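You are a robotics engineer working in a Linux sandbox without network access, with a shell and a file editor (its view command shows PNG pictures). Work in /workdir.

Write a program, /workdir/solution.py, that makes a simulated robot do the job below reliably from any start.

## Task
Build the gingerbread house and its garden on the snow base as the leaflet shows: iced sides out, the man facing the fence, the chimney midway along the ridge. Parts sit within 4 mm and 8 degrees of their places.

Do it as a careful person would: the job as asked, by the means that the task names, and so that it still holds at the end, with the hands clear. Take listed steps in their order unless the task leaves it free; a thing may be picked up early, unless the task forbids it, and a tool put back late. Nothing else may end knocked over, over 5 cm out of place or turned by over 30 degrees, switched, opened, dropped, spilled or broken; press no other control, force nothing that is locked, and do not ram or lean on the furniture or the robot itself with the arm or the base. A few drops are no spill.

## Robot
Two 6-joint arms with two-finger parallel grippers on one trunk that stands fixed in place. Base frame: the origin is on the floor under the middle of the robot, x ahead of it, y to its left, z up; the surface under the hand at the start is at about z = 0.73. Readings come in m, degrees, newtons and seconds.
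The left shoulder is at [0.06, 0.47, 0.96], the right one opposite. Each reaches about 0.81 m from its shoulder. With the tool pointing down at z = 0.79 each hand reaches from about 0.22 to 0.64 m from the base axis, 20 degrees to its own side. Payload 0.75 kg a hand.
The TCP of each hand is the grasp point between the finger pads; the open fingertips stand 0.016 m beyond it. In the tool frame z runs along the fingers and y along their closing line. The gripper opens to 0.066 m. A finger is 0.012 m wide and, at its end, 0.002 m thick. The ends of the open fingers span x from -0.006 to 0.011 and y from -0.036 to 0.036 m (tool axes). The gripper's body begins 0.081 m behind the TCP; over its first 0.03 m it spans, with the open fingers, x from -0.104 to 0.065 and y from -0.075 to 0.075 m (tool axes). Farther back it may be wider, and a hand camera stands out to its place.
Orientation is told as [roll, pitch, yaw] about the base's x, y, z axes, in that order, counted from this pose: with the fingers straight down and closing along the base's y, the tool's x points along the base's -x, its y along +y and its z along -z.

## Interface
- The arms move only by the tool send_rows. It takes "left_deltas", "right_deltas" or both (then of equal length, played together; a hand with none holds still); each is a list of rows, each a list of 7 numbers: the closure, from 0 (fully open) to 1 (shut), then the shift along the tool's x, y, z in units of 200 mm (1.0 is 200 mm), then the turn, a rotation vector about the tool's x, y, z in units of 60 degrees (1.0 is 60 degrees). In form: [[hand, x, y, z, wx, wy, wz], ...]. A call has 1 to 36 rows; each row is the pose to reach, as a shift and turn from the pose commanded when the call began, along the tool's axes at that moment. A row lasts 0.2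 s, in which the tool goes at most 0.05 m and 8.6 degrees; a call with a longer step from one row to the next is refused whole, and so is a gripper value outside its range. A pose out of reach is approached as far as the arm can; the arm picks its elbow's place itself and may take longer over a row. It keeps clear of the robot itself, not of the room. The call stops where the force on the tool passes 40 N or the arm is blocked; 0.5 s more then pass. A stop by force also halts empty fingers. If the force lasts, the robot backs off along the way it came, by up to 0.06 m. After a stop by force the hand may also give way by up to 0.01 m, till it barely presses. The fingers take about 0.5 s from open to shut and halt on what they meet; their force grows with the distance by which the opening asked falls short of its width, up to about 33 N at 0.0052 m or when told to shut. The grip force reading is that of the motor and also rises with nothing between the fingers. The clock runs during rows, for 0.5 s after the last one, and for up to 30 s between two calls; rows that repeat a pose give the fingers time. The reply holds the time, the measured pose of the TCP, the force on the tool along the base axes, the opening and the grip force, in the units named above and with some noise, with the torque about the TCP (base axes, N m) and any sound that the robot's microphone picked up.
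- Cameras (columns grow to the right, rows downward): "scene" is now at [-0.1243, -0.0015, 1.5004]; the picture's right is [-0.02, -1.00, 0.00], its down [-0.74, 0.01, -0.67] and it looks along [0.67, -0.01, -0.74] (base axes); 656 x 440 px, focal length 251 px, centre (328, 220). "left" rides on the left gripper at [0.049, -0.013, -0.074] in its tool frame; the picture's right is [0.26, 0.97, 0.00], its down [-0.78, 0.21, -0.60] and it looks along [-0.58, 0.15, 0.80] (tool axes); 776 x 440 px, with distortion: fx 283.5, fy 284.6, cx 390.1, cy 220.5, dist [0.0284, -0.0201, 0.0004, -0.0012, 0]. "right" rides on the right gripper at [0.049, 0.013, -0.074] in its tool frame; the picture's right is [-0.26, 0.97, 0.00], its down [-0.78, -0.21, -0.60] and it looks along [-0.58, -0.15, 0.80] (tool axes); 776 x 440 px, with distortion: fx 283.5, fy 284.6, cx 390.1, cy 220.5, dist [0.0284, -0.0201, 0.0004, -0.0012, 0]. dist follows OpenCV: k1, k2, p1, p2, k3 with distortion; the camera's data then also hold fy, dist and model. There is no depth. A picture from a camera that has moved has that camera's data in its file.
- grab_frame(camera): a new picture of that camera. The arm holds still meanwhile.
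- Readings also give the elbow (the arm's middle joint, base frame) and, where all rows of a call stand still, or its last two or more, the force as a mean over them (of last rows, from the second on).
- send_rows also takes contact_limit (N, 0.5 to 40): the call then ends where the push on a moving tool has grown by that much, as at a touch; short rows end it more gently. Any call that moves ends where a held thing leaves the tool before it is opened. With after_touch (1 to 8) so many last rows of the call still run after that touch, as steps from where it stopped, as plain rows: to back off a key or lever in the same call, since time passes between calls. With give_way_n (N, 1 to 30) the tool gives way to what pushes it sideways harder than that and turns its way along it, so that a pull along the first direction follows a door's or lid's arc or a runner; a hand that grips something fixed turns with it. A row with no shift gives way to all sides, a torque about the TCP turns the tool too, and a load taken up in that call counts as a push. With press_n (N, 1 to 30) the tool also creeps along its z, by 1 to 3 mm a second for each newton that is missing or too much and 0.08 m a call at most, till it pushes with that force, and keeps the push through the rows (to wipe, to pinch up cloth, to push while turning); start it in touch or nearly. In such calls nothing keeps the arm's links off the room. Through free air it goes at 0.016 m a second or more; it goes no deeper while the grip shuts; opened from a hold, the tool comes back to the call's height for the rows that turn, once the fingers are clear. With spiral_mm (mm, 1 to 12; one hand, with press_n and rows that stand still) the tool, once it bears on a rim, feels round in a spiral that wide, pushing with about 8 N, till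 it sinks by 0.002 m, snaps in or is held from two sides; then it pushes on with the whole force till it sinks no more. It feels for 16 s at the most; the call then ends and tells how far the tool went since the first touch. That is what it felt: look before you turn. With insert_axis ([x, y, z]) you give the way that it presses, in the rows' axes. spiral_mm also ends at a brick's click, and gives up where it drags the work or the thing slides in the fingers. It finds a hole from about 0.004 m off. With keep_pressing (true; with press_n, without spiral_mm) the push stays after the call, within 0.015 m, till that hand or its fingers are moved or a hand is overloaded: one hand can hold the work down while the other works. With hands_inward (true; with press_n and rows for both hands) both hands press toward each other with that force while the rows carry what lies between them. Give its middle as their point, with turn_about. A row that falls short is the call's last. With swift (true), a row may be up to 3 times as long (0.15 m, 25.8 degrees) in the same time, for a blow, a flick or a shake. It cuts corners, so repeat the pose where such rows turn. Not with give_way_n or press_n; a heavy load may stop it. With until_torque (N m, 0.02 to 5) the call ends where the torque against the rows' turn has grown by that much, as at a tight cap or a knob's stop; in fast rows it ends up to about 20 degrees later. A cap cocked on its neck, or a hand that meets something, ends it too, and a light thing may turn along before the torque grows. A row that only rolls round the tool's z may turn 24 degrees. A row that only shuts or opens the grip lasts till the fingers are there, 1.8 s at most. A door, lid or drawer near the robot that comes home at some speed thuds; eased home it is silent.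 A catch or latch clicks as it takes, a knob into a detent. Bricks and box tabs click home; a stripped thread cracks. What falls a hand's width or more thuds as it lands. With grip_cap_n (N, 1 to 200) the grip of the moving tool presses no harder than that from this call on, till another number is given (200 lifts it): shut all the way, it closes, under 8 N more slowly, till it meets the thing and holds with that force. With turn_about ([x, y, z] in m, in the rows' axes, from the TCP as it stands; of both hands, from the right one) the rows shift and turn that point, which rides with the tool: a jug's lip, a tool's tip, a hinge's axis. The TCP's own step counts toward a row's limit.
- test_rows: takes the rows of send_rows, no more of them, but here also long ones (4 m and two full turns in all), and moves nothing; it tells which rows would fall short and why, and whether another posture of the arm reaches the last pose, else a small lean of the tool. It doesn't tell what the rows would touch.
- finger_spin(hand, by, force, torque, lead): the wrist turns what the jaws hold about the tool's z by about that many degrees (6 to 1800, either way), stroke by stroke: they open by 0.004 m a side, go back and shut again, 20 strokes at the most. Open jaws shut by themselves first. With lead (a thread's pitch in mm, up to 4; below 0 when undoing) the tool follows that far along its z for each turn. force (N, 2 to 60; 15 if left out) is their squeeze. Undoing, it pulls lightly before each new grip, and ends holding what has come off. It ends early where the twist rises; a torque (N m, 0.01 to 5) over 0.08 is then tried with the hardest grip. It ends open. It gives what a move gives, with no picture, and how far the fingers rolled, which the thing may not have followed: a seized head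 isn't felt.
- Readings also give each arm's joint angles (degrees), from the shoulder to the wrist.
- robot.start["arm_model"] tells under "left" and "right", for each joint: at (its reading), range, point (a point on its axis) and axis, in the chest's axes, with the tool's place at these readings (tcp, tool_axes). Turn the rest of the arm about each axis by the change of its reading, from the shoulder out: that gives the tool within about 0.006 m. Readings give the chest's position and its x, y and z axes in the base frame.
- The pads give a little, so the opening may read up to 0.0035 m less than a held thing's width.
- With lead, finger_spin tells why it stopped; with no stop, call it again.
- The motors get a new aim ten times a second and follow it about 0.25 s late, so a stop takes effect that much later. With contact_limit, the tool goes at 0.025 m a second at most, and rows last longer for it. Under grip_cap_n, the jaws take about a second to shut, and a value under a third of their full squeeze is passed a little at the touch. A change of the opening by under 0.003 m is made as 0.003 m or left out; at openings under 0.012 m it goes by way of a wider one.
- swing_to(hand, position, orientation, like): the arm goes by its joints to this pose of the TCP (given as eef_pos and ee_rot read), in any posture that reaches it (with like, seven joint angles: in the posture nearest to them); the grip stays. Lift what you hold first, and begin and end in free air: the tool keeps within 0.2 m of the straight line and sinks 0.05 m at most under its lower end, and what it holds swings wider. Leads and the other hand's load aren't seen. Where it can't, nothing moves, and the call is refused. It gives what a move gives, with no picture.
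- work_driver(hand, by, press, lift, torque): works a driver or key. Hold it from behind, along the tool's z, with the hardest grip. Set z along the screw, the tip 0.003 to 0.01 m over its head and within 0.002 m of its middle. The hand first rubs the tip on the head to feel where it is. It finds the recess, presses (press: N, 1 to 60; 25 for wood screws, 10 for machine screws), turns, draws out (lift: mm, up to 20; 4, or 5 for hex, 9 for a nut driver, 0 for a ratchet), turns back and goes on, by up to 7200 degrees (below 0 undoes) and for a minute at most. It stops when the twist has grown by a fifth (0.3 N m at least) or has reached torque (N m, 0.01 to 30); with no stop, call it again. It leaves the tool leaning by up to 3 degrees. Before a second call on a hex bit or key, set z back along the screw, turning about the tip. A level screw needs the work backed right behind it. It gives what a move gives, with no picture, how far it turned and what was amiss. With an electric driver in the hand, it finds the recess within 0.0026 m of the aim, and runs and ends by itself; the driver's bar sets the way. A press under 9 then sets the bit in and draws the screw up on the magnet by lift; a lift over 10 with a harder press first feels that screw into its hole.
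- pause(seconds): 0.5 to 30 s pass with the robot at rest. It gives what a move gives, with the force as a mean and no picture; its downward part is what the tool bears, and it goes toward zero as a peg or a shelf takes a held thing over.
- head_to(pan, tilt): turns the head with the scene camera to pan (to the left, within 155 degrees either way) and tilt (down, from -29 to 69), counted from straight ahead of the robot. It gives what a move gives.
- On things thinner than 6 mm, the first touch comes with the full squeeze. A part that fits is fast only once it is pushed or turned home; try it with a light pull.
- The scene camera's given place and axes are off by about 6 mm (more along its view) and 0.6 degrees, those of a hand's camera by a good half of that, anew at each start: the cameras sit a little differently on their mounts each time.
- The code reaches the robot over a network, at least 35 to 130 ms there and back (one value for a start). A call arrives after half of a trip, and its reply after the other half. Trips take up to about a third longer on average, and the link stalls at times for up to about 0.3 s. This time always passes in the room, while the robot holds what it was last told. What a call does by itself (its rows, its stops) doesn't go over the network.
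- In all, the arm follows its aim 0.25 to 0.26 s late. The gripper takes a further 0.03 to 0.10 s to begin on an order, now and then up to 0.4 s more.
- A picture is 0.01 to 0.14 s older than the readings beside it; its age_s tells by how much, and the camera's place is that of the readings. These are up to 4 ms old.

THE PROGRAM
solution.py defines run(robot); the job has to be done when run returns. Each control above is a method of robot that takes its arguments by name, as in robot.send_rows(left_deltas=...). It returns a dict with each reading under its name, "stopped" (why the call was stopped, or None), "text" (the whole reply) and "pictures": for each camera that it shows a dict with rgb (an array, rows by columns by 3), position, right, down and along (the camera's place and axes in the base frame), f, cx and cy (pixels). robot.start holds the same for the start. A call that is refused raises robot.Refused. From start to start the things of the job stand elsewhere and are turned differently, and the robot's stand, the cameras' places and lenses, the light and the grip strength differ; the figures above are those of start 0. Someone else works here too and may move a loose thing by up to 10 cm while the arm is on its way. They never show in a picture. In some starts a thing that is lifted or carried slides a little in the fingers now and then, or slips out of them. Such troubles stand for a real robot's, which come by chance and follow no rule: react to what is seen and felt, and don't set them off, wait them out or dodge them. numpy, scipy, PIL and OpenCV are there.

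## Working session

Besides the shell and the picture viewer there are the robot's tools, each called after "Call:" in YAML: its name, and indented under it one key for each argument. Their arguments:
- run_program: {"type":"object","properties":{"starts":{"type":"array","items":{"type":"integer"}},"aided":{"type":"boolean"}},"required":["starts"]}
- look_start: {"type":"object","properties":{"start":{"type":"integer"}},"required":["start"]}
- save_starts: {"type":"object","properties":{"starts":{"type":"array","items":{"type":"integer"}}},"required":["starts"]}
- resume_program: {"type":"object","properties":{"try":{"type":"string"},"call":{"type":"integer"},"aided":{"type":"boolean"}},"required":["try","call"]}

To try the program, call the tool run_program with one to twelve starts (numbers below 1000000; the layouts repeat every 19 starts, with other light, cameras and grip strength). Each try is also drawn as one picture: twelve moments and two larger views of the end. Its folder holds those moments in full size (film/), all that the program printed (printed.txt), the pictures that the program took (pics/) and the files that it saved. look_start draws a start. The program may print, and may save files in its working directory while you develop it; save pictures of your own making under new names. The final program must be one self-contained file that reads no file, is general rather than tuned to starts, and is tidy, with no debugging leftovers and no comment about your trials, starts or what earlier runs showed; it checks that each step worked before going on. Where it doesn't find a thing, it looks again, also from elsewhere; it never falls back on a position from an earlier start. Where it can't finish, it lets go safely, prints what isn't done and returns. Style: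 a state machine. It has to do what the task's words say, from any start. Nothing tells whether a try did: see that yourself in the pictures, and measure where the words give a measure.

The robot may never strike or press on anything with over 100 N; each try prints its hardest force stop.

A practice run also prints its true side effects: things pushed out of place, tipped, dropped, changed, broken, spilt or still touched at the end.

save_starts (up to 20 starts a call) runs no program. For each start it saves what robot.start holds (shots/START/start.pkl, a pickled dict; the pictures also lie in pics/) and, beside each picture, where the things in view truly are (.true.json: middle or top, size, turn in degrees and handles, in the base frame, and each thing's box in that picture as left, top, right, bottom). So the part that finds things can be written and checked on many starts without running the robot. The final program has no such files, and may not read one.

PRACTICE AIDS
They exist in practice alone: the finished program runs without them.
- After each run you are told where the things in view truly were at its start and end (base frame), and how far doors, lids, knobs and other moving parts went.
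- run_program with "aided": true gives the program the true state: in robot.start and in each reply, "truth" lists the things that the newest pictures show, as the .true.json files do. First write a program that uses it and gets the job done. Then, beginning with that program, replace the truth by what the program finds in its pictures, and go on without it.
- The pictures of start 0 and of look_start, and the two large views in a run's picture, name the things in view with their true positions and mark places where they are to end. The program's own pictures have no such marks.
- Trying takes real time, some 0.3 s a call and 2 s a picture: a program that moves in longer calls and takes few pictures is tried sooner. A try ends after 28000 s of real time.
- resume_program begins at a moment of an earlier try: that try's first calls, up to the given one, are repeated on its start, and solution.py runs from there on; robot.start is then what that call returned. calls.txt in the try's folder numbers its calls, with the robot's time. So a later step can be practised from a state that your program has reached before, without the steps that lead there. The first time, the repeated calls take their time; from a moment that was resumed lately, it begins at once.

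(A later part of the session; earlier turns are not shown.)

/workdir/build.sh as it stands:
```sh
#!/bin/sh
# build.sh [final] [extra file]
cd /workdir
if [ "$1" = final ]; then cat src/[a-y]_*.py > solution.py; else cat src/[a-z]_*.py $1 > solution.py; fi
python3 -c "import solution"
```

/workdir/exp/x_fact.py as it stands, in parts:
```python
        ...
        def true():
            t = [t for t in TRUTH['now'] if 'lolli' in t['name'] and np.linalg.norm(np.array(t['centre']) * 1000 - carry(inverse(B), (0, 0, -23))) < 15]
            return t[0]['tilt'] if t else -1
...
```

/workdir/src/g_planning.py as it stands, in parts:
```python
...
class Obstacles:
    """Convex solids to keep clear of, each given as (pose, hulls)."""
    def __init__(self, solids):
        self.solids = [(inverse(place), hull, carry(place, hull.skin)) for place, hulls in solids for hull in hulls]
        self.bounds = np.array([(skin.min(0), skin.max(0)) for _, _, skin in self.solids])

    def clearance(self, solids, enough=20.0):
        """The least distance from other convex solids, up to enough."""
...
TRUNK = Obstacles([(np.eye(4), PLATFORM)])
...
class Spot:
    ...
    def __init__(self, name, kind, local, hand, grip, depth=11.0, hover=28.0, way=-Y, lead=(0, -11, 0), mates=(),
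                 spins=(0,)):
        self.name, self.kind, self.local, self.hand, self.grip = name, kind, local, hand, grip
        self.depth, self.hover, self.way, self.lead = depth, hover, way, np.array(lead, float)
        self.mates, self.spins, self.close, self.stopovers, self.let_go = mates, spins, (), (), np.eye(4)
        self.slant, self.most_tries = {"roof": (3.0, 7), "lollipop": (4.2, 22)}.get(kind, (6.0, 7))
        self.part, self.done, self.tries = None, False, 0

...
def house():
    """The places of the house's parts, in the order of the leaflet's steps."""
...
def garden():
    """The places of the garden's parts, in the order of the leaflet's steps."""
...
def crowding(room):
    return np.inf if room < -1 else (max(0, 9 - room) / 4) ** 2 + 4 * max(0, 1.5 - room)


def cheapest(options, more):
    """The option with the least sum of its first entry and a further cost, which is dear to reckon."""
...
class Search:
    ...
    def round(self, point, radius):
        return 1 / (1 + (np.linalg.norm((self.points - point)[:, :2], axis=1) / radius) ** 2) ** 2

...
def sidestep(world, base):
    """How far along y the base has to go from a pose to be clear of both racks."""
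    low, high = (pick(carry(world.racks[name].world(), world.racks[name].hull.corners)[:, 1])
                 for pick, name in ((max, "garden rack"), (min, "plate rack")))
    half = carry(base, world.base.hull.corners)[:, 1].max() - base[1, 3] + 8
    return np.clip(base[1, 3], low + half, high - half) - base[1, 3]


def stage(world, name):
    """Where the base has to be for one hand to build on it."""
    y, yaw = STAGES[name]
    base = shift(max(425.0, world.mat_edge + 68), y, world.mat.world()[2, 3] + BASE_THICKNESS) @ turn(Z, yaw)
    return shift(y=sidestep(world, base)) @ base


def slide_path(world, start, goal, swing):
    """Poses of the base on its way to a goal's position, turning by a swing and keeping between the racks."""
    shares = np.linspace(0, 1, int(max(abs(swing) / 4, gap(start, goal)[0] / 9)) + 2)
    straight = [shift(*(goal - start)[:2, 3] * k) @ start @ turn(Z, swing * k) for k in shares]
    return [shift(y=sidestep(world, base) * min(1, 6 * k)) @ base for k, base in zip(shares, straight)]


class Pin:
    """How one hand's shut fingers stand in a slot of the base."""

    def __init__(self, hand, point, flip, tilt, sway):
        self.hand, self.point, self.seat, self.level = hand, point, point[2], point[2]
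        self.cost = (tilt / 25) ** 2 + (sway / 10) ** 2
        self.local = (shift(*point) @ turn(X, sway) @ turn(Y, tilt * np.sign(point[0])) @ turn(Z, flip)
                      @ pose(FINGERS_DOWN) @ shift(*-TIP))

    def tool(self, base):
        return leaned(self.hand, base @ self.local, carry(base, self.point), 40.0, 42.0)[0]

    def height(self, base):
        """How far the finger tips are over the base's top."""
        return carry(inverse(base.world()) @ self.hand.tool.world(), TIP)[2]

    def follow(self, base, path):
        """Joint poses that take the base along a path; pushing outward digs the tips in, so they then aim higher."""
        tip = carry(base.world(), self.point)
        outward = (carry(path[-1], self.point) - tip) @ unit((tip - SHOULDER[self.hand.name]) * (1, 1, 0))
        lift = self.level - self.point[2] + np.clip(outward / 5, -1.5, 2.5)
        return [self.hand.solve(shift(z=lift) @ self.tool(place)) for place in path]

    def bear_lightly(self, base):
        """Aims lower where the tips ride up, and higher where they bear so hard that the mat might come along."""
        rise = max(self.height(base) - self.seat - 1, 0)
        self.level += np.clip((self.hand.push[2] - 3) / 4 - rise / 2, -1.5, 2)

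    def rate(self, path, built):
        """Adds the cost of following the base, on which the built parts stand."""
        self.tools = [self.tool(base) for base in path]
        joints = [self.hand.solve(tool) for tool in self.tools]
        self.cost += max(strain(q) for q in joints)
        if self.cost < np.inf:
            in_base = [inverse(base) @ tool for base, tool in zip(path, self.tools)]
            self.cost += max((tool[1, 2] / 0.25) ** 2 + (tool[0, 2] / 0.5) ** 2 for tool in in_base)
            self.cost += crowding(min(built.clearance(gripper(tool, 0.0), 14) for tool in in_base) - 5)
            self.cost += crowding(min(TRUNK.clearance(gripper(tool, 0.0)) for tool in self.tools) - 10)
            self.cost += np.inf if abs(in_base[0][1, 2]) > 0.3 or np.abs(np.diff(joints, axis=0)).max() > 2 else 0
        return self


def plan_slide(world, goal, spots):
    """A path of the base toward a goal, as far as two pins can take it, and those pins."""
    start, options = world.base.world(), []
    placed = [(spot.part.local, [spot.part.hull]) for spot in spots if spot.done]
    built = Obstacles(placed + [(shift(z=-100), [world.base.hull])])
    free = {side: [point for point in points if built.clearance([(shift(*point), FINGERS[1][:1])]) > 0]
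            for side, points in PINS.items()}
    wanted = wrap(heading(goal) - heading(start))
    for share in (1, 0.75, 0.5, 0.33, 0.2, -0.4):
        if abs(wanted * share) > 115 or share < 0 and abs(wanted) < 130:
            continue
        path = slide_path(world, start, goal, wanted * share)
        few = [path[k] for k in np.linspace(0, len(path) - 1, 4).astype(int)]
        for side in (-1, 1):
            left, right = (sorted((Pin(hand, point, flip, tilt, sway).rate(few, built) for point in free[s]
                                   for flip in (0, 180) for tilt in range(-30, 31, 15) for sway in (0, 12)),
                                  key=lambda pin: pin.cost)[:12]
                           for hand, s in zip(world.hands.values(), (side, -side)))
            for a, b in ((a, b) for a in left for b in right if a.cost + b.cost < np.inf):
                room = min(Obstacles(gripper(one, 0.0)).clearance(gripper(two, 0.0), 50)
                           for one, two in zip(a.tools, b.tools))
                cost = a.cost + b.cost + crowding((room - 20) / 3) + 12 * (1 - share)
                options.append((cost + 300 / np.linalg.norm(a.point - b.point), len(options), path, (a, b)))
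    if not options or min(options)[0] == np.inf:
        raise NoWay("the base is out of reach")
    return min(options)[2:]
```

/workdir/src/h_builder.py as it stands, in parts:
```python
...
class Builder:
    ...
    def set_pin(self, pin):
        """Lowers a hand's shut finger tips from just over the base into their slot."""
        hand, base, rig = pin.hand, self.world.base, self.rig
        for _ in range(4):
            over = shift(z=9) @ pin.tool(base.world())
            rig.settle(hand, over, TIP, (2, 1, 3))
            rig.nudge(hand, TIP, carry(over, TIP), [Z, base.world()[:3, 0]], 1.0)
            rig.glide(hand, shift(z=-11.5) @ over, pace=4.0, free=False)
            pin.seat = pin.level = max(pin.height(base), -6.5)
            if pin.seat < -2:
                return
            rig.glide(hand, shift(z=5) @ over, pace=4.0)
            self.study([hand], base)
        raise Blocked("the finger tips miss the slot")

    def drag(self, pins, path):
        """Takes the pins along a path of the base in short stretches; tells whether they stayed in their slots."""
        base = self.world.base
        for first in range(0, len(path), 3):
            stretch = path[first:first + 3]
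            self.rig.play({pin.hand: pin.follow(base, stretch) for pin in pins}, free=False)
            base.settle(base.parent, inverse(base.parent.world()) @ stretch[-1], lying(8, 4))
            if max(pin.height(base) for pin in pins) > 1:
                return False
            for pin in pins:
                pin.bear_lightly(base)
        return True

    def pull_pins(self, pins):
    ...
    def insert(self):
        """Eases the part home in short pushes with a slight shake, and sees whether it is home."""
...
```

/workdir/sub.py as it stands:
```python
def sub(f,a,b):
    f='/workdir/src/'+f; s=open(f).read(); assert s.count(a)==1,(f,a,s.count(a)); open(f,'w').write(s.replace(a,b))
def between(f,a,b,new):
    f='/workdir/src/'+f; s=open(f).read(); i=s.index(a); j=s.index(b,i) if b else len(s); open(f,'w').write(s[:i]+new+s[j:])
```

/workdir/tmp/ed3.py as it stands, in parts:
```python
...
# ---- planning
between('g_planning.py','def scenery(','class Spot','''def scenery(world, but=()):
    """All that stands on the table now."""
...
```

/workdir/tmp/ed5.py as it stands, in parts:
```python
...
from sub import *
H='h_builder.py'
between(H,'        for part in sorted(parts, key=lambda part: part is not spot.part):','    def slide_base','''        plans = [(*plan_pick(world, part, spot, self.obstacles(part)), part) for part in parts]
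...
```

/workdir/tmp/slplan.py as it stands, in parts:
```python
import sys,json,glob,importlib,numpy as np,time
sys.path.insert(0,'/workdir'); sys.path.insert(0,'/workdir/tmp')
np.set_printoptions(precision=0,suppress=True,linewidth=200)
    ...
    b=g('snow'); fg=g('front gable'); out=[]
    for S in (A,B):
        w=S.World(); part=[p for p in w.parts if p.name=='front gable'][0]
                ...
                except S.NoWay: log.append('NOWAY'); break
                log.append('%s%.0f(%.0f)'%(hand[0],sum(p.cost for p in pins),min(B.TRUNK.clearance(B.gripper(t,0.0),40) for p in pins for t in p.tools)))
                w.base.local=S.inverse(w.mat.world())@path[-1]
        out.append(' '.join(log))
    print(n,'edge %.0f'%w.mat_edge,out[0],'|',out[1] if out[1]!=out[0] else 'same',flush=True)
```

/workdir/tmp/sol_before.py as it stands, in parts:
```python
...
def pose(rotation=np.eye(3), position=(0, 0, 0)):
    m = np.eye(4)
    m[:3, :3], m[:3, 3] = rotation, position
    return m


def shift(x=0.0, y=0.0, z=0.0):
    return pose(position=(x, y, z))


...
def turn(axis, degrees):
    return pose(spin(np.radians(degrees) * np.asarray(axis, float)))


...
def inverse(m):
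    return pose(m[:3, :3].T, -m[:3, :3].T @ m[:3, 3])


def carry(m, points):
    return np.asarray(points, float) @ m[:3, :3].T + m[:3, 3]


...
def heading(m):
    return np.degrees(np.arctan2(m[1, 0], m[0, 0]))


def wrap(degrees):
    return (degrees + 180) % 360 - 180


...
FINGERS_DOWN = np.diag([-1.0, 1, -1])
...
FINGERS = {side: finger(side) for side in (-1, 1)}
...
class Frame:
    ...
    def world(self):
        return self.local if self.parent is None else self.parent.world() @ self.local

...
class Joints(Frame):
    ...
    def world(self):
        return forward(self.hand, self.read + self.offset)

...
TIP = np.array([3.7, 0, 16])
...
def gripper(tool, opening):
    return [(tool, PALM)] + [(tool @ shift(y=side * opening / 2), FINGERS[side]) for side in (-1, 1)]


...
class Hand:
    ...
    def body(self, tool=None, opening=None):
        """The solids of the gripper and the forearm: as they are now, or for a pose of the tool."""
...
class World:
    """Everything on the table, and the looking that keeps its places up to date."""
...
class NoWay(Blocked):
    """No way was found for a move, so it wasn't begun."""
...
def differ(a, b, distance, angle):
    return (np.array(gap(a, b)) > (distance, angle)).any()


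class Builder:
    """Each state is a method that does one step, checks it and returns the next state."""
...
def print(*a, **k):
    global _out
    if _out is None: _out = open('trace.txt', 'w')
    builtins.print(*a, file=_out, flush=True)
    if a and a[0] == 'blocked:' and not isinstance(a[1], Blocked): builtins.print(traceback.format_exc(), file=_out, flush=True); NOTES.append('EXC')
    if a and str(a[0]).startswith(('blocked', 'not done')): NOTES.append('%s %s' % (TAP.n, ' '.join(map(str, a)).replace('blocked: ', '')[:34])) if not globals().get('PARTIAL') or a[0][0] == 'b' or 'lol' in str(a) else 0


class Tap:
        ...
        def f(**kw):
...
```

```bash
cd /workdir && grep -n "^def cheapest" -A14 src/g_planning.py && cat > tmp/e.py <<'E'
import sys; sys.path.insert(0,'/workdir')
from sub import *
s=open('/workdir/src/g_planning.py').read()
a=s.index("            for a, b in ((a, b) for a in left for b in right if")
b=s.index("    return min(options)[2:]\n",a)+len("    return min(options)[2:]\n")
s=s[:a]+'''            options += [(a.cost + b.cost + 12 * (1 - share) + 300 / np.linalg.norm(a.point - b.point), path, (a, b))
                        for a, b in product(left, right)]

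    def crowded(_, pins):
        a, b = pins
        pairs = *zip(a.tools, b.tools), (a.tools[0], shift(z=45) @ b.tools[0])
        room = min(Obstacles(a.hand.body(one, 0.0)).clearance(b.hand.body(two, 0.0), 55) for one, two in pairs)
        return crowding((room - 28) / 3)

    found = cheapest(options, crowded)[1]
    if found is None:
        raise NoWay("the base is out of reach")
    return found
'''+s[b:]
open('/workdir/src/g_planning.py','w').write(s)
sub('h_builder.py','''        for first in range(0, len(path), 3):
            stretch = path[first:first + 3]
''','''        for first in range(0, len(path), 3):
            if not all(pin.engaged(base) for pin in pins):
                break
            stretch = path[first:first + 3]
''')
sub('h_builder.py','''            if max(pin.height(base) for pin in pins) > 1:
                return False
            for pin in pins:
                pin.bear_lightly(base)
        return True
''','''            for pin in pins:
                pin.bear_lightly(base)
        return all(pin.engaged(base) for pin in pins)
''')
sub('g_planning.py','''    def follow(self, base, path):''','''    def engaged(self, base):
        return self.height(base) <= 1

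    def follow(self, base, path):''')
E
python3 tmp/e.py && ./build.sh && python3 - <<'E'
import re
s=open('/workdir/tmp/slplan.py').read()
s=s.replace("log.append('%s%.0f(%.0f)'%(hand[0],sum(p.cost for p in pins),min(B.TRUNK.clearance(B.gripper(t,0.0),40) for p in pins for t in p.tools)))",
"log.append('%s%.0f(%.0f,%.0f)'%(hand[0],sum(p.cost for p in pins),min(B.TRUNK.clearance(B.gripper(t,0.0),40) for p in pins for t in p.tools),min(S.Obstacles(pins[0].hand.body(pins[0].tools[0],0.0)).clearance(pins[1].hand.body(S.shift(z=h)@pins[1].tools[0]),60) for h in (16,45))))")
open('/workdir/tmp/slplan.py','w').write(s)
E
timeout 550 python3 tmp/slplan.py
```

```text
319:def cheapest(options, more):
320-    """The option with the least sum of its first entry and a further cost, which is dear to reckon."""
321-    best = (np.inf, None)
322-    for option in sorted(options, key=lambda option: option[0]):
323-        if option[0] >= best[0]:
324-            break
325-        best = min(best, (option[0] + more(*option[1:]), option[1:]), key=lambda entry: entry[0])
326-    return best
327-
328-
329-def taking(hand, part, grasp):
330-    """The tool's pose for taking a part, and its lean: a plate in a slot follows a little of that."""
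331-    tool = part.world() @ grasp.tool
332-    return leaned(hand, tool, carry(tool, TIP), grasp.give, 38.0, part.world()[:3, 0]) if grasp.give else (tool, 0.0)
333-
0 edge 325 l4(40,45) l4(-1,47) l5(33,33) r2(40,40) | l5(40,60) l5(33,50) l6(16,49) l5(40,45) r2(40,46)
1 edge 375 l1(40,57) r2(40,35) | l1(40,57) r3(40,46)
2 edge 325 l1(40,46) r2(40,40) | l2(40,60) r2(40,46)
3 edge 377 l7(40,60) l4(27,52) l7(40,29) r2(40,35) | l8(40,60) l4(27,52) l6(18,35) l6(40,34) r3(40,46)
4 edge 375 l1(40,46) r2(40,35) | l1(40,46) r3(40,46)
5 edge 325 l5(21,45) r2(40,40) | l5(21,45) r2(40,46)
6 edge 325 l1(40,46) r2(40,40) | l1(40,60) r2(40,46)
7 edge 225 l1(40,40) r2(40,40) | l1(40,40) r2(40,46)
8 edge 325 l4(40,27) r2(40,40) | l4(40,27) r2(40,46)
9 edge 325 l8(-28,45) l7(33,23) r2(40,40) | NOWAY r9(40,33) r1(16,45)
10 edge 325 l3(40,35) r2(40,40) | l5(40,46) r2(40,46)
11 edge 325 l5(40,35) r2(40,40) | l6(40,44) r2(40,46)
12 edge 325 l1(40,40) r2(40,40) | l1(40,60) r2(40,46)
13 edge 275 l4(-9,12) r2(40,40) | l1(16,45) l2(40,60) r2(40,46)
14 edge 325 l13(0,43) l1(40,40) r2(40,40) | l15(16,44) l6(35,42) r2(40,46)
15 edge 225 l1(40,46) r2(40,40) | l1(40,46) r2(40,46)
16 edge 324 l1(40,46) r2(40,40) | l2(40,60) r2(40,46)
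17 edge 275 l1(40,46) r2(40,40) | l2(40,60) r2(40,46)
18 edge 325 l4(40,7) r2(40,40) | l2(24,45) l2(40,60) r2(40,46)
```

```bash
cd /workdir && cat > tmp/e.py <<'E'
import sys; sys.path.insert(0,'/workdir')
from sub import *
sub('g_planning.py','''        pairs = *zip(a.tools, b.tools), (a.tools[0], shift(z=45) @ b.tools[0])
        room = min(Obstacles(a.hand.body(one, 0.0)).clearance(b.hand.body(two, 0.0), 55) for one, two in pairs)
        return crowding((room - 28) / 3)
''','''        entering = [(a.tools[0], shift(z=height) @ b.tools[0], 23) for height in (16, 45)]
        rooms = (Obstacles(a.hand.body(one, 0.0)).clearance(b.hand.body(two, 0.0), 50) - berth
                 for one, two, berth in (*entering, *zip(a.tools, b.tools, [16] * len(a.tools))))
        return crowding(min(rooms) / 2.5)
''')
sub('g_planning.py','key=lambda pin: pin.cost)[:12]','key=lambda pin: pin.cost)[:24]')
sub('g_planning.py','for tool in self.tools) - 10)','for tool in self.tools) - 8)')
E
python3 tmp/e.py && ./build.sh && grep -n "^PINS" -A4 src/g_planning.py; cat > tmp/slmc.py <<'E'
import sys,importlib,numpy as np,time
sys.path.insert(0,'/workdir'); sys.path.insert(0,'/workdir/tmp')
S=importlib.import_module(sys.argv[1])
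rng=np.random.default_rng(1); bad=0; tot=0; t0=time.time(); N=int(sys.argv[2])
for n in range(N):
    w=S.World(); dx=rng.choice([-100,-50,0,0,50]); w.mat.local=S.shift(482+dx,32,738)
    yaw=rng.uniform(-180,180); x,y=rng.uniform(-45,35),rng.uniform(-25,35)
    w.base.local=S.shift(x,y,16)@S.turn(S.Z,yaw); w.base.local=S.shift(y=S.sidestep(w,w.base.world()))@w.base.local
    w.mat_edge=w.mat.world()[0,3]-157; spots=S.house()+S.garden(); log=[]
    for k in range(7):
        if not S.differ(w.base.world(),S.stage(w,'left'),22,8): break
        try: path,pins=S.plan_slide(w,S.stage(w,'left'),spots)
        except S.NoWay: log.append('NOWAY'); break
        log.append('%.0f'%sum(p.cost for p in pins))
        w.base.local=S.inverse(w.mat.world())@path[-1]
    tot+=len(log)
    if 'NOWAY' in log or len(log)>3: print(dx,round(x),round(y),round(yaw),log,flush=True)
print('slides',tot,'time',time.time()-t0)
E
(timeout 560 python3 tmp/slmc.py sol_before 50 > tmp/d1.txt & timeout 560 python3 tmp/slmc.py solution 50 > tmp/d2.txt; wait; cat tmp/d1.txt; echo; cat tmp/d2.txt)
```

```text
571:PINS = {side: [np.array([side * 106, -40, -6.0]), np.array([side * 68, -95, -6.0])] for side in (-1, 1)}
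572-STAGES = {"left": (112.0, -90.0), "right": (0.0, -38.0)}
573-
574-
575-def sidestep(world, base):
0 -33 32 162 ['NOWAY']
50 -30 -20 109 ['12', 'NOWAY']
-50 25 3 130 ['NOWAY']
-50 -22 -12 121 ['3', '3', '3', '5']
0 26 15 118 ['NOWAY']
-50 6 24 132 ['NOWAY']
50 11 -17 95 ['9', 'NOWAY']
0 22 19 31 ['NOWAY']
50 16 11 105 ['NOWAY']
0 10 5 150 ['NOWAY']
50 10 6 45 ['NOWAY']
slides 72 time 276.3155736923218

0 -33 32 162 ['NOWAY']
-50 -2 -8 81 ['3', '3', '6', '3']
50 -30 -20 109 ['12', 'NOWAY']
-50 25 3 130 ['NOWAY']
-50 -22 -12 121 ['3', '3', '3', '7']
0 26 15 118 ['NOWAY']
0 7 1 81 ['3', '3', '6', '3']
-50 6 24 132 ['NOWAY']
50 11 -17 95 ['9', 'NOWAY']
0 22 19 31 ['NOWAY']
50 16 11 105 ['NOWAY']
0 10 5 150 ['NOWAY']
50 10 6 45 ['NOWAY']
slides 79 time 246.46470880508423
```

```bash
cd /workdir && python3 - <<'E'
import json,glob,numpy as np
for n in range(19):
    T=json.load(open(glob.glob(f'/workdir/shots/{n}/pics/*scene*.true.json')[0]))['things']
    g=lambda k:[t for t in T if k in t['name']][0]
    b=g('snow'); fg=g('front gable'); m=g('bread man')
    print(n,'gable',fg['centre'][:2],fg['yaw'],'base rel',np.round((np.array(b['centre'][:2])-fg['centre'][:2])*1000+(135,303)),b['yaw'],'man rel',np.round((np.array(m['centre'][:2])-fg['centre'][:2])*1000),m['yaw'])
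E
```

```text
0 gable [0.617, 0.335] -90.0 base rel [-39. -23.] 50.0 man rel [ -55. -558.] -90.0
1 gable [0.667, 0.335] -90.0 base rel [-12. -26.] -64.0 man rel [ -55. -558.] -90.0
2 gable [0.617, 0.335] -90.0 base rel [-33. -34.] -117.0 man rel [ -55. -558.] -90.0
3 gable [0.669, 0.327] -90.0 base rel [12. 12.] 90.0 man rel [ -57. -558.] -90.0
4 gable [0.667, 0.335] -90.0 base rel [-61.  -4.] -131.0 man rel [ -55. -558.] -90.0
5 gable [0.617, 0.335] -90.0 base rel [-70. -87.] 6.0 man rel [ -55. -558.] -90.0
6 gable [0.617, 0.335] -90.0 base rel [-111.   85.] -88.0 man rel [ -55. -558.] -90.0
7 gable [0.517, 0.335] -90.0 base rel [18. 41.] -50.0 man rel [ -55. -558.] -90.0
8 gable [0.617, 0.335] -90.0 base rel [  7. -18.] -22.0 man rel [ -55. -558.] -90.0
9 gable [0.617, 0.335] -90.0 base rel [18. 35.] 6.0 man rel [ -55. -558.] -90.0
10 gable [0.617, 0.335] -90.0 base rel [-48.  -9.] -25.0 man rel [ -55. -558.] -90.0
11 gable [0.617, 0.335] -90.0 base rel [-33.  57.] -38.0 man rel [ -55. -558.] -90.0
12 gable [0.617, 0.335] -90.0 base rel [-38.  16.] -80.0 man rel [ -55. -558.] -90.0
13 gable [0.567, 0.335] -90.0 base rel [-66. -69.] 178.0 man rel [ -55. -558.] -90.0
14 gable [0.617, 0.335] -90.0 base rel [-18. -27.] 27.0 man rel [ -55. -558.] -90.0
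15 gable [0.517, 0.335] -90.0 base rel [19. 77.] -90.0 man rel [ -55. -558.] -90.0
16 gable [0.616, 0.335] -90.0 base rel [-62. -30.] -128.0 man rel [ -53. -558.] -90.0
17 gable [0.567, 0.335] -90.0 base rel [-12. -33.] -113.0 man rel [ -55. -558.] -90.0
18 gable [0.617, 0.335] -90.0 base rel [-31. -16.] -172.0 man rel [ -55. -558.] -90.0
```

```bash
cd /workdir && cp -r src old/src_053b && grep -n "def base_shape" -B8 -A14 src/b_shapes.py; grep -n "^FINGER\|^PALM\|^ARM\|^TIP" -A3 src/*.py | head -30; cat exp/x_slide.py; sed -n 596,680p src/g_planning.py | grep -n "def plan_slide" -A40
```

```text
295-
296-
297-def lollipop_shape():
298-    """Its origin is the middle of the ball and its stick runs along -z."""
299-    band = Slab(disc(0, 0, 11.5, 32), -3, 3, WHITE, marks=[(RED, disc(0, 0, 10.5, 32))], both_faces=True)
300-    return [Ball(10.85, RED), band, Slab(disc(0, 0, 2), -58, -10, STICK)]
301-
302-
303:def base_shape():
304-    outline = mirrored(arc(123, -97, 15, -90, 0, 6), arc(123, 97, 15, 0, 90, 6))
305-    holes, marks = [rectangle(-36, -52, 19.6, 8)], []
306-    for s in (-1, 1):
307-        holes += [rectangle(s * 45, 35, 8, 53.6), rectangle(s * 102, -40, 29.6, 8),
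308-                  rectangle(s * 56, -95, 45.6, 8), disc(s * 108, 70, 2.7, 8)]
309-        marks += [(RED, disc(s * 108, 70, 8)), (WHITE, disc(s * 108, 70, 4))]
310-    marks += [(PINK, disc(2 * (-1) ** k, -22 - 19 * k, 7)) for k in range(5)]
311-    return [Slab(outline, -12, 0, WHITE, holes, marks, flank=SHADE, step=2.5),
312-            Slab(outline, -16, -12, RED, step=4)]
313-
314-
315-def rack_shape(length, width, slots):
316-    return [Slab(rectangle(0, 0, length, width), -14, 0, WHITE, slots, flank=SHADE, step=3)]
317-
src/a_geometry.py:106:FINGERS_DOWN = np.diag([-1.0, 1, -1])
src/a_geometry.py-107-FULL_OPENING = 66.0
src/a_geometry.py-108-
src/a_geometry.py-109-
--
src/b_shapes.py:208:FINGERS = {side: finger(side) for side in (-1, 1)}
src/b_shapes.py:209:PALM = [block((-22, 20), (-76, 76), (-105, -76)), block((-38, 30), (-30, 30), (-140, -80)),
src/b_shapes.py-210-        block((20, 68), (-36, 36), (-105, -68)), block((-120, -38), (-25, 25), (-142, -88)),
src/b_shapes.py-211-        block((-36, 36), (-36, 36), (-235, -140))]
src/b_shapes.py:212:ARM = [block((-32, 32), (-32, 32), (-200, 20)), block((-28, 28), (-54, 54), (-330, -190))]
src/b_shapes.py-213-PLATFORM = [block((-100, 180), (-600, 600), (700, 836))]
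src/b_shapes.py-214-
src/b_shapes.py-215-# A plate's x runs across it, its y up and its z out of the iced face.
--
src/e_world.py:39:TIP = np.array([3.7, 0, 16])
src/e_world.py-40-
src/e_world.py-41-
src/e_world.py-42-def lying(shifts, turns):


PARTIAL = True
def dev_setup(b):
    for s in b.spots:
        if not ('wall' in s.name or 'gable' in s.name or s.name == 'left forked tree half'): s.tries = s.most_tries
    b.attempts['review'] = 2
_drag = Builder.drag
def _drag2(self, pins, path):
    r = _drag(self, pins, path)
    print('   DRAG', TAP.n, r, 'seat', np.array([p.seat for p in pins]), 'now', np.array([p.height(self.world.base) for p in pins]), 'level', np.array([p.level for p in pins]))
    return r
Builder.drag = _drag2
47:def plan_slide(world, goal, spots):
48-    """A path of the base toward a goal, as far as two pins can take it, and those pins."""
49-    start, options = world.base.world(), []
50-    placed = [(spot.part.local, [spot.part.hull]) for spot in spots if spot.done]
51-    built = Obstacles(placed + [(shift(z=-100), [world.base.hull])])
52-    free = {side: [point for point in points if built.clearance([(shift(*point), FINGERS[1][:1])]) > 0]
53-            for side, points in PINS.items()}
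54-    wanted = wrap(heading(goal) - heading(start))
55-    for share in (1, 0.75, 0.5, 0.33, 0.2, -0.4):
56-        if abs(wanted * share) > 115 or share < 0 and abs(wanted) < 130:
57-            continue
58-        path = slide_path(world, start, goal, wanted * share)
59-        few = [path[k] for k in np.linspace(0, len(path) - 1, 4).astype(int)]
60-        for side in (-1, 1):
61-            left, right = (sorted((Pin(hand, point, flip, tilt, sway).rate(few, built) for point in free[s]
62-                                   for flip in (0, 180) for tilt in range(-30, 31, 15) for sway in (0, 12)),
63-                                  key=lambda pin: pin.cost)[:24]
64-                           for hand, s in zip(world.hands.values(), (side, -side)))
65-            options += [(a.cost + b.cost + 12 * (1 - share) + 300 / np.linalg.norm(a.point - b.point), path, (a, b))
66-                        for a, b in product(left, right)]
67-
68-    def crowded(_, pins):
69-        a, b = pins
70-        entering = [(a.tools[0], shift(z=height) @ b.tools[0], 23) for height in (16, 45)]
71-        rooms = (Obstacles(a.hand.body(one, 0.0)).clearance(b.hand.body(two, 0.0), 50) - berth
72-                 for one, two, berth in (*entering, *zip(a.tools, b.tools, [16] * len(a.tools))))
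73-        return crowding(min(rooms) / 2.5)
74-
75-    found = cheapest(options, crowded)[1]
76-    if found is None:
77-        raise NoWay("the base is out of reach")
78-    return found
79-
80-
```

```bash
cd /workdir && cat > tmp/e.py <<'E'
import sys; sys.path.insert(0,'/workdir')
from sub import *
sub('g_planning.py','''PINS = {side: [np.array([side * 106, -40, -6.0]), np.array([side * 68, -95, -6.0])] for side in (-1, 1)}
''','''# Where finger tips can stand in the slots of the trees, the fences and the walls; x runs along the slot.
SLOTS = [shift(side * x, y, -6) @ turn(Z, side * yaw) for side in (-1, 1)
         for x, y, yaw in ((106, -40, 0), (68, -95, 0), (45, 19, 90), (45, 51, 90))]
''')
sub('g_planning.py','''    def __init__(self, hand, point, flip, tilt, sway):
        self.hand, self.point, self.seat, self.level = hand, point, point[2], point[2]
        self.cost = (tilt / 25) ** 2 + (sway / 10) ** 2
        self.local = (shift(*point) @ turn(X, sway) @ turn(Y, tilt * np.sign(point[0])) @ turn(Z, flip)
                      @ pose(FINGERS_DOWN) @ shift(*-TIP))
''','''    def __init__(self, hand, slot, flip, tilt, sway):
        self.hand, self.slot, self.point = hand, slot, slot[:3, 3]
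        self.seat = self.level = self.point[2]
        self.cost = (tilt / 25) ** 2 + (sway / 10) ** 2 + 3 * abs(slot[1, 0])
        self.local = slot @ turn(X, sway) @ turn(Y, tilt) @ turn(Z, flip) @ pose(FINGERS_DOWN) @ shift(*-TIP)
''')
s=open('/workdir/src/g_planning.py').read()
a=s.index("        if self.cost < np.inf:\n            in_base")
s=s[:a]+'''        if self.cost < np.inf:
            in_base = [inverse(base) @ tool for base, tool in zip(path, self.tools)]
            leans = np.array([tool[:3, 2] @ self.slot[:3, :2] for tool in in_base])
            self.cost += ((leans / (0.5, 0.25)) ** 2).sum(1).max()
            self.cost += np.inf if abs(leans[0, 1]) > 0.3 or np.abs(np.diff(joints, axis=0)).max() > 2 else 0
        if self.cost < np.inf:
            self.cost += crowding(min(built.clearance(gripper(tool, 0.0), 14) for tool in in_base) - 5)
            self.cost += crowding(min(TRUNK.clearance(gripper(tool, 0.0)) for tool in self.tools) - 8)
        return self


def plan_slide(world, goal, spots):
    """A path of the base toward a goal, as far as two pins can take it, and those pins."""
    start, options = world.base.world(), []
    placed = [(spot.part.local, [spot.part.hull]) for spot in spots if spot.done]
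    built = Obstacles(placed + [(shift(z=-100), [world.base.hull])])
    free = [slot for slot in SLOTS if built.clearance([(slot, FINGERS[1][:1])]) > 0]
    wanted = wrap(heading(goal) - heading(start))

    def best_pins(hand, slot, path):
        stances = product((0, 180), range(-30, 31, 15), (0, 12))
        pins = [Pin(hand, slot, *stance).rate(path, built) for stance in stances]
        return sorted((pin for pin in pins if pin.cost < np.inf), key=lambda pin: pin.cost)[:8]

    def crowded(_, pins):
        (a, b), cost = pins, 0
        entering = [(a.tools[0], shift(z=height) @ b.tools[0], 23) for height in (16, 45)]
        for one, two, berth in (*entering, *zip(a.tools, b.tools, [16] * len(a.tools))):
            if cost < np.inf:
                room = Obstacles(a.hand.body(one, 0.0)).clearance(b.hand.body(two, 0.0), 50)
                cost = max(cost, crowding((room - berth) / 2.5))
        return cost

    for share in (1, 0.75, 0.5, 0.33, 0.2, -0.4):
        if abs(wanted * share) > 115 or share < 0 and abs(wanted) < 130:
            continue
        path = slide_path(world, start, goal, wanted * share)
        few = [path[k] for k in np.linspace(0, len(path) - 1, 4).astype(int)]
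        left, right = ([pin for slot in free for pin in best_pins(hand, slot, few)] for hand in world.hands.values())
        for a, b in product(left, right):
            span = np.linalg.norm(a.point - b.point)
            if span > 90 and (carry(start, a.point) - carry(start, b.point))[1] > -60:
                options.append((a.cost + b.cost + 12 * (1 - share) + 300 / span, path, (a, b)))
    found = cheapest(options, crowded)[1]
    if found is None:
        raise NoWay("the base is out of reach")
    return found


'''
open('/workdir/src/g_planning.py','w').write(s)
sub('h_builder.py','[Z, base.world()[:3, 0]], 1.0)','[Z, (base.world() @ pin.slot)[:3, 0]], 1.0)')
s=open('/workdir/tmp/slmc.py').read()
s=s.replace("log.append('%.0f'%sum(p.cost for p in pins))","log.append('%.0f'%sum(p.cost for p in pins)+'w'*sum(abs(p.point[0])<50 for p in pins))")
s=s.replace("if 'NOWAY' in log or len(log)>3:","if 'NOWAY' in log or len(log)>3 or 'w' in ''.join(log):")
open('/workdir/tmp/slmc.py','w').write(s)
s=open('/workdir/tmp/slplan.py').read()
s=s.replace("for S in (A,B):","for S in (B,):").replace("out[0],'|',out[1] if out[1]!=out[0] else 'same'","out[0]").replace("%(hand[0],","%(hand[0]+'w'*sum(abs(p.point[0])<50 for p in pins),")
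open('/workdir/tmp/slplan.py','w').write(s)
E
python3 tmp/e.py && ./build.sh && (timeout 570 python3 tmp/slplan.py > tmp/d1.txt 2>&1 & timeout 570 python3 tmp/slmc.py solution 50 > tmp/d2.txt 2>&1; wait; cat tmp/d1.txt; echo; cat tmp/d2.txt)
```

```text
0 edge 325 lw8(37,45) l2(40,40) r2(40,46)
1 edge 375 l1(40,57) r3(40,40)
2 edge 325 l1(40,46) r2(40,46)
3 edge 377 l7(40,60) lw7(39,46) l2(40,40) r3(40,46)
4 edge 375 l1(40,46) r3(40,40)
5 edge 325 lw5(40,46) r2(40,46)
6 edge 325 l1(40,46) r2(40,46)
7 edge 225 l1(40,40) r2(40,46)
8 edge 325 lw5(40,47) r2(40,46)
9 edge 325 lw9(40,45) r2(40,46)
10 edge 325 l4(40,44) r2(40,46)
11 edge 325 lw5(40,46) r2(40,46)
12 edge 325 l1(40,46) r2(40,46)
13 edge 275 l1(16,45) l1(40,46) r2(40,46)
14 edge 325 lw7(33,46) l1(40,40) r2(40,46)
15 edge 225 l1(40,46) r2(40,46)
16 edge 324 l1(40,46) r2(40,46)
17 edge 275 l1(40,46) r2(40,46)
18 edge 325 l3(40,38) r2(40,46)

0 -33 32 162 ['10w']
-50 -43 20 18 ['6w']
0 -19 22 14 ['7w']
-100 -34 -1 -17 ['4w']
-100 33 33 -5 ['5w']
-50 -2 -8 81 ['3', '9w']
-100 17 12 44 ['8w', '1']
0 15 -16 4 ['7w']
0 18 -14 66 ['4', '9w']
50 -30 -20 109 ['9w', '5']
-50 25 3 130 ['7w', '3']
-50 -22 -12 121 ['6w', '10w', '1']
0 19 33 50 ['9w', '2']
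50 27 0 -6 ['11w']
-100 -43 15 32 ['2', '5w']
0 26 15 118 ['10w', '1']
-100 -37 13 -28 ['4w']
0 7 1 81 ['3', '9w']
-50 6 24 132 ['7w', '3']
-50 -29 35 16 ['7w']
50 11 -17 95 ['7w', '6w', '3']
0 22 19 31 ['7w', '1']
50 16 11 105 ['8w', '9w']
0 10 5 150 ['10w', '1']
0 -28 -17 -4 ['5w']
-100 18 -7 2 ['4w']
50 -33 33 9 ['11w']
0 -21 26 -35 ['4w']
50 -30 -1 84 ['4', '7w', '2']
50 10 6 45 ['9w', '3']
-50 -15 -2 51 ['3', '8w']
slides 71 time 241.72381210327148
```

```bash
cd /workdir && cat > exp/x_slide1.py <<'E'


PARTIAL = True
HARD = {}
def dev_setup(b):
    HARD['b'] = b
    for s in b.spots:
        if s.name != 'left wall': s.tries = s.most_tries
    b.attempts['review'] = 2
_drag = Builder.drag
def _drag2(self, pins, path):
    r = _drag(self, pins, path)
    print('   DRAG', TAP.n, r, [p.point[:2].tolist() for p in pins], 'seat', np.array([p.seat for p in pins]), 'now', np.array([p.height(self.world.base) for p in pins]), 'goal', path[-1][:2, 3], round(np.array(heading(path[-1])).item()))
    return r
Builder.drag = _drag2
_stage = stage
def stage(world, name):
    b = HARD['b']
    if 'goal' not in HARD:
        yaw = heading(world.base.world())
        HARD['goal'] = 135 if 80 < yaw < 100 else 150 if abs(yaw) > 175 else 40 if 20 < yaw < 35 else None
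    if HARD['goal'] is not None:
        g = world.mat.world() @ shift(10, 10, 16) @ turn(Z, HARD['goal'])
        if differ(world.base.world(), g, 25, 10) and b.attempts[('slide', name)] < 3:
            return g
        if b.attempts[('slide', name)] >= 3 and not HARD.get('last'):
            HARD['last'] = True
        print('   HARD POSE', world.base.world()[:2, 3], heading(world.base.world()))
        HARD['goal'] = None; b.attempts[('slide', name)] = 0
    return _stage(world, name)
E
./build.sh exp/x_slide1.py; python3 -c "
for L in (0,3,5,8,9,11,13,14,18): print(L, [n for n in range(257,295) if n%19==L])"
```

```text
0 [266, 285]
3 [269, 288]
5 [271, 290]
8 [274, 293]
9 [275, 294]
11 [258, 277]
13 [260, 279]
14 [261, 280]
18 [265, 284]
```

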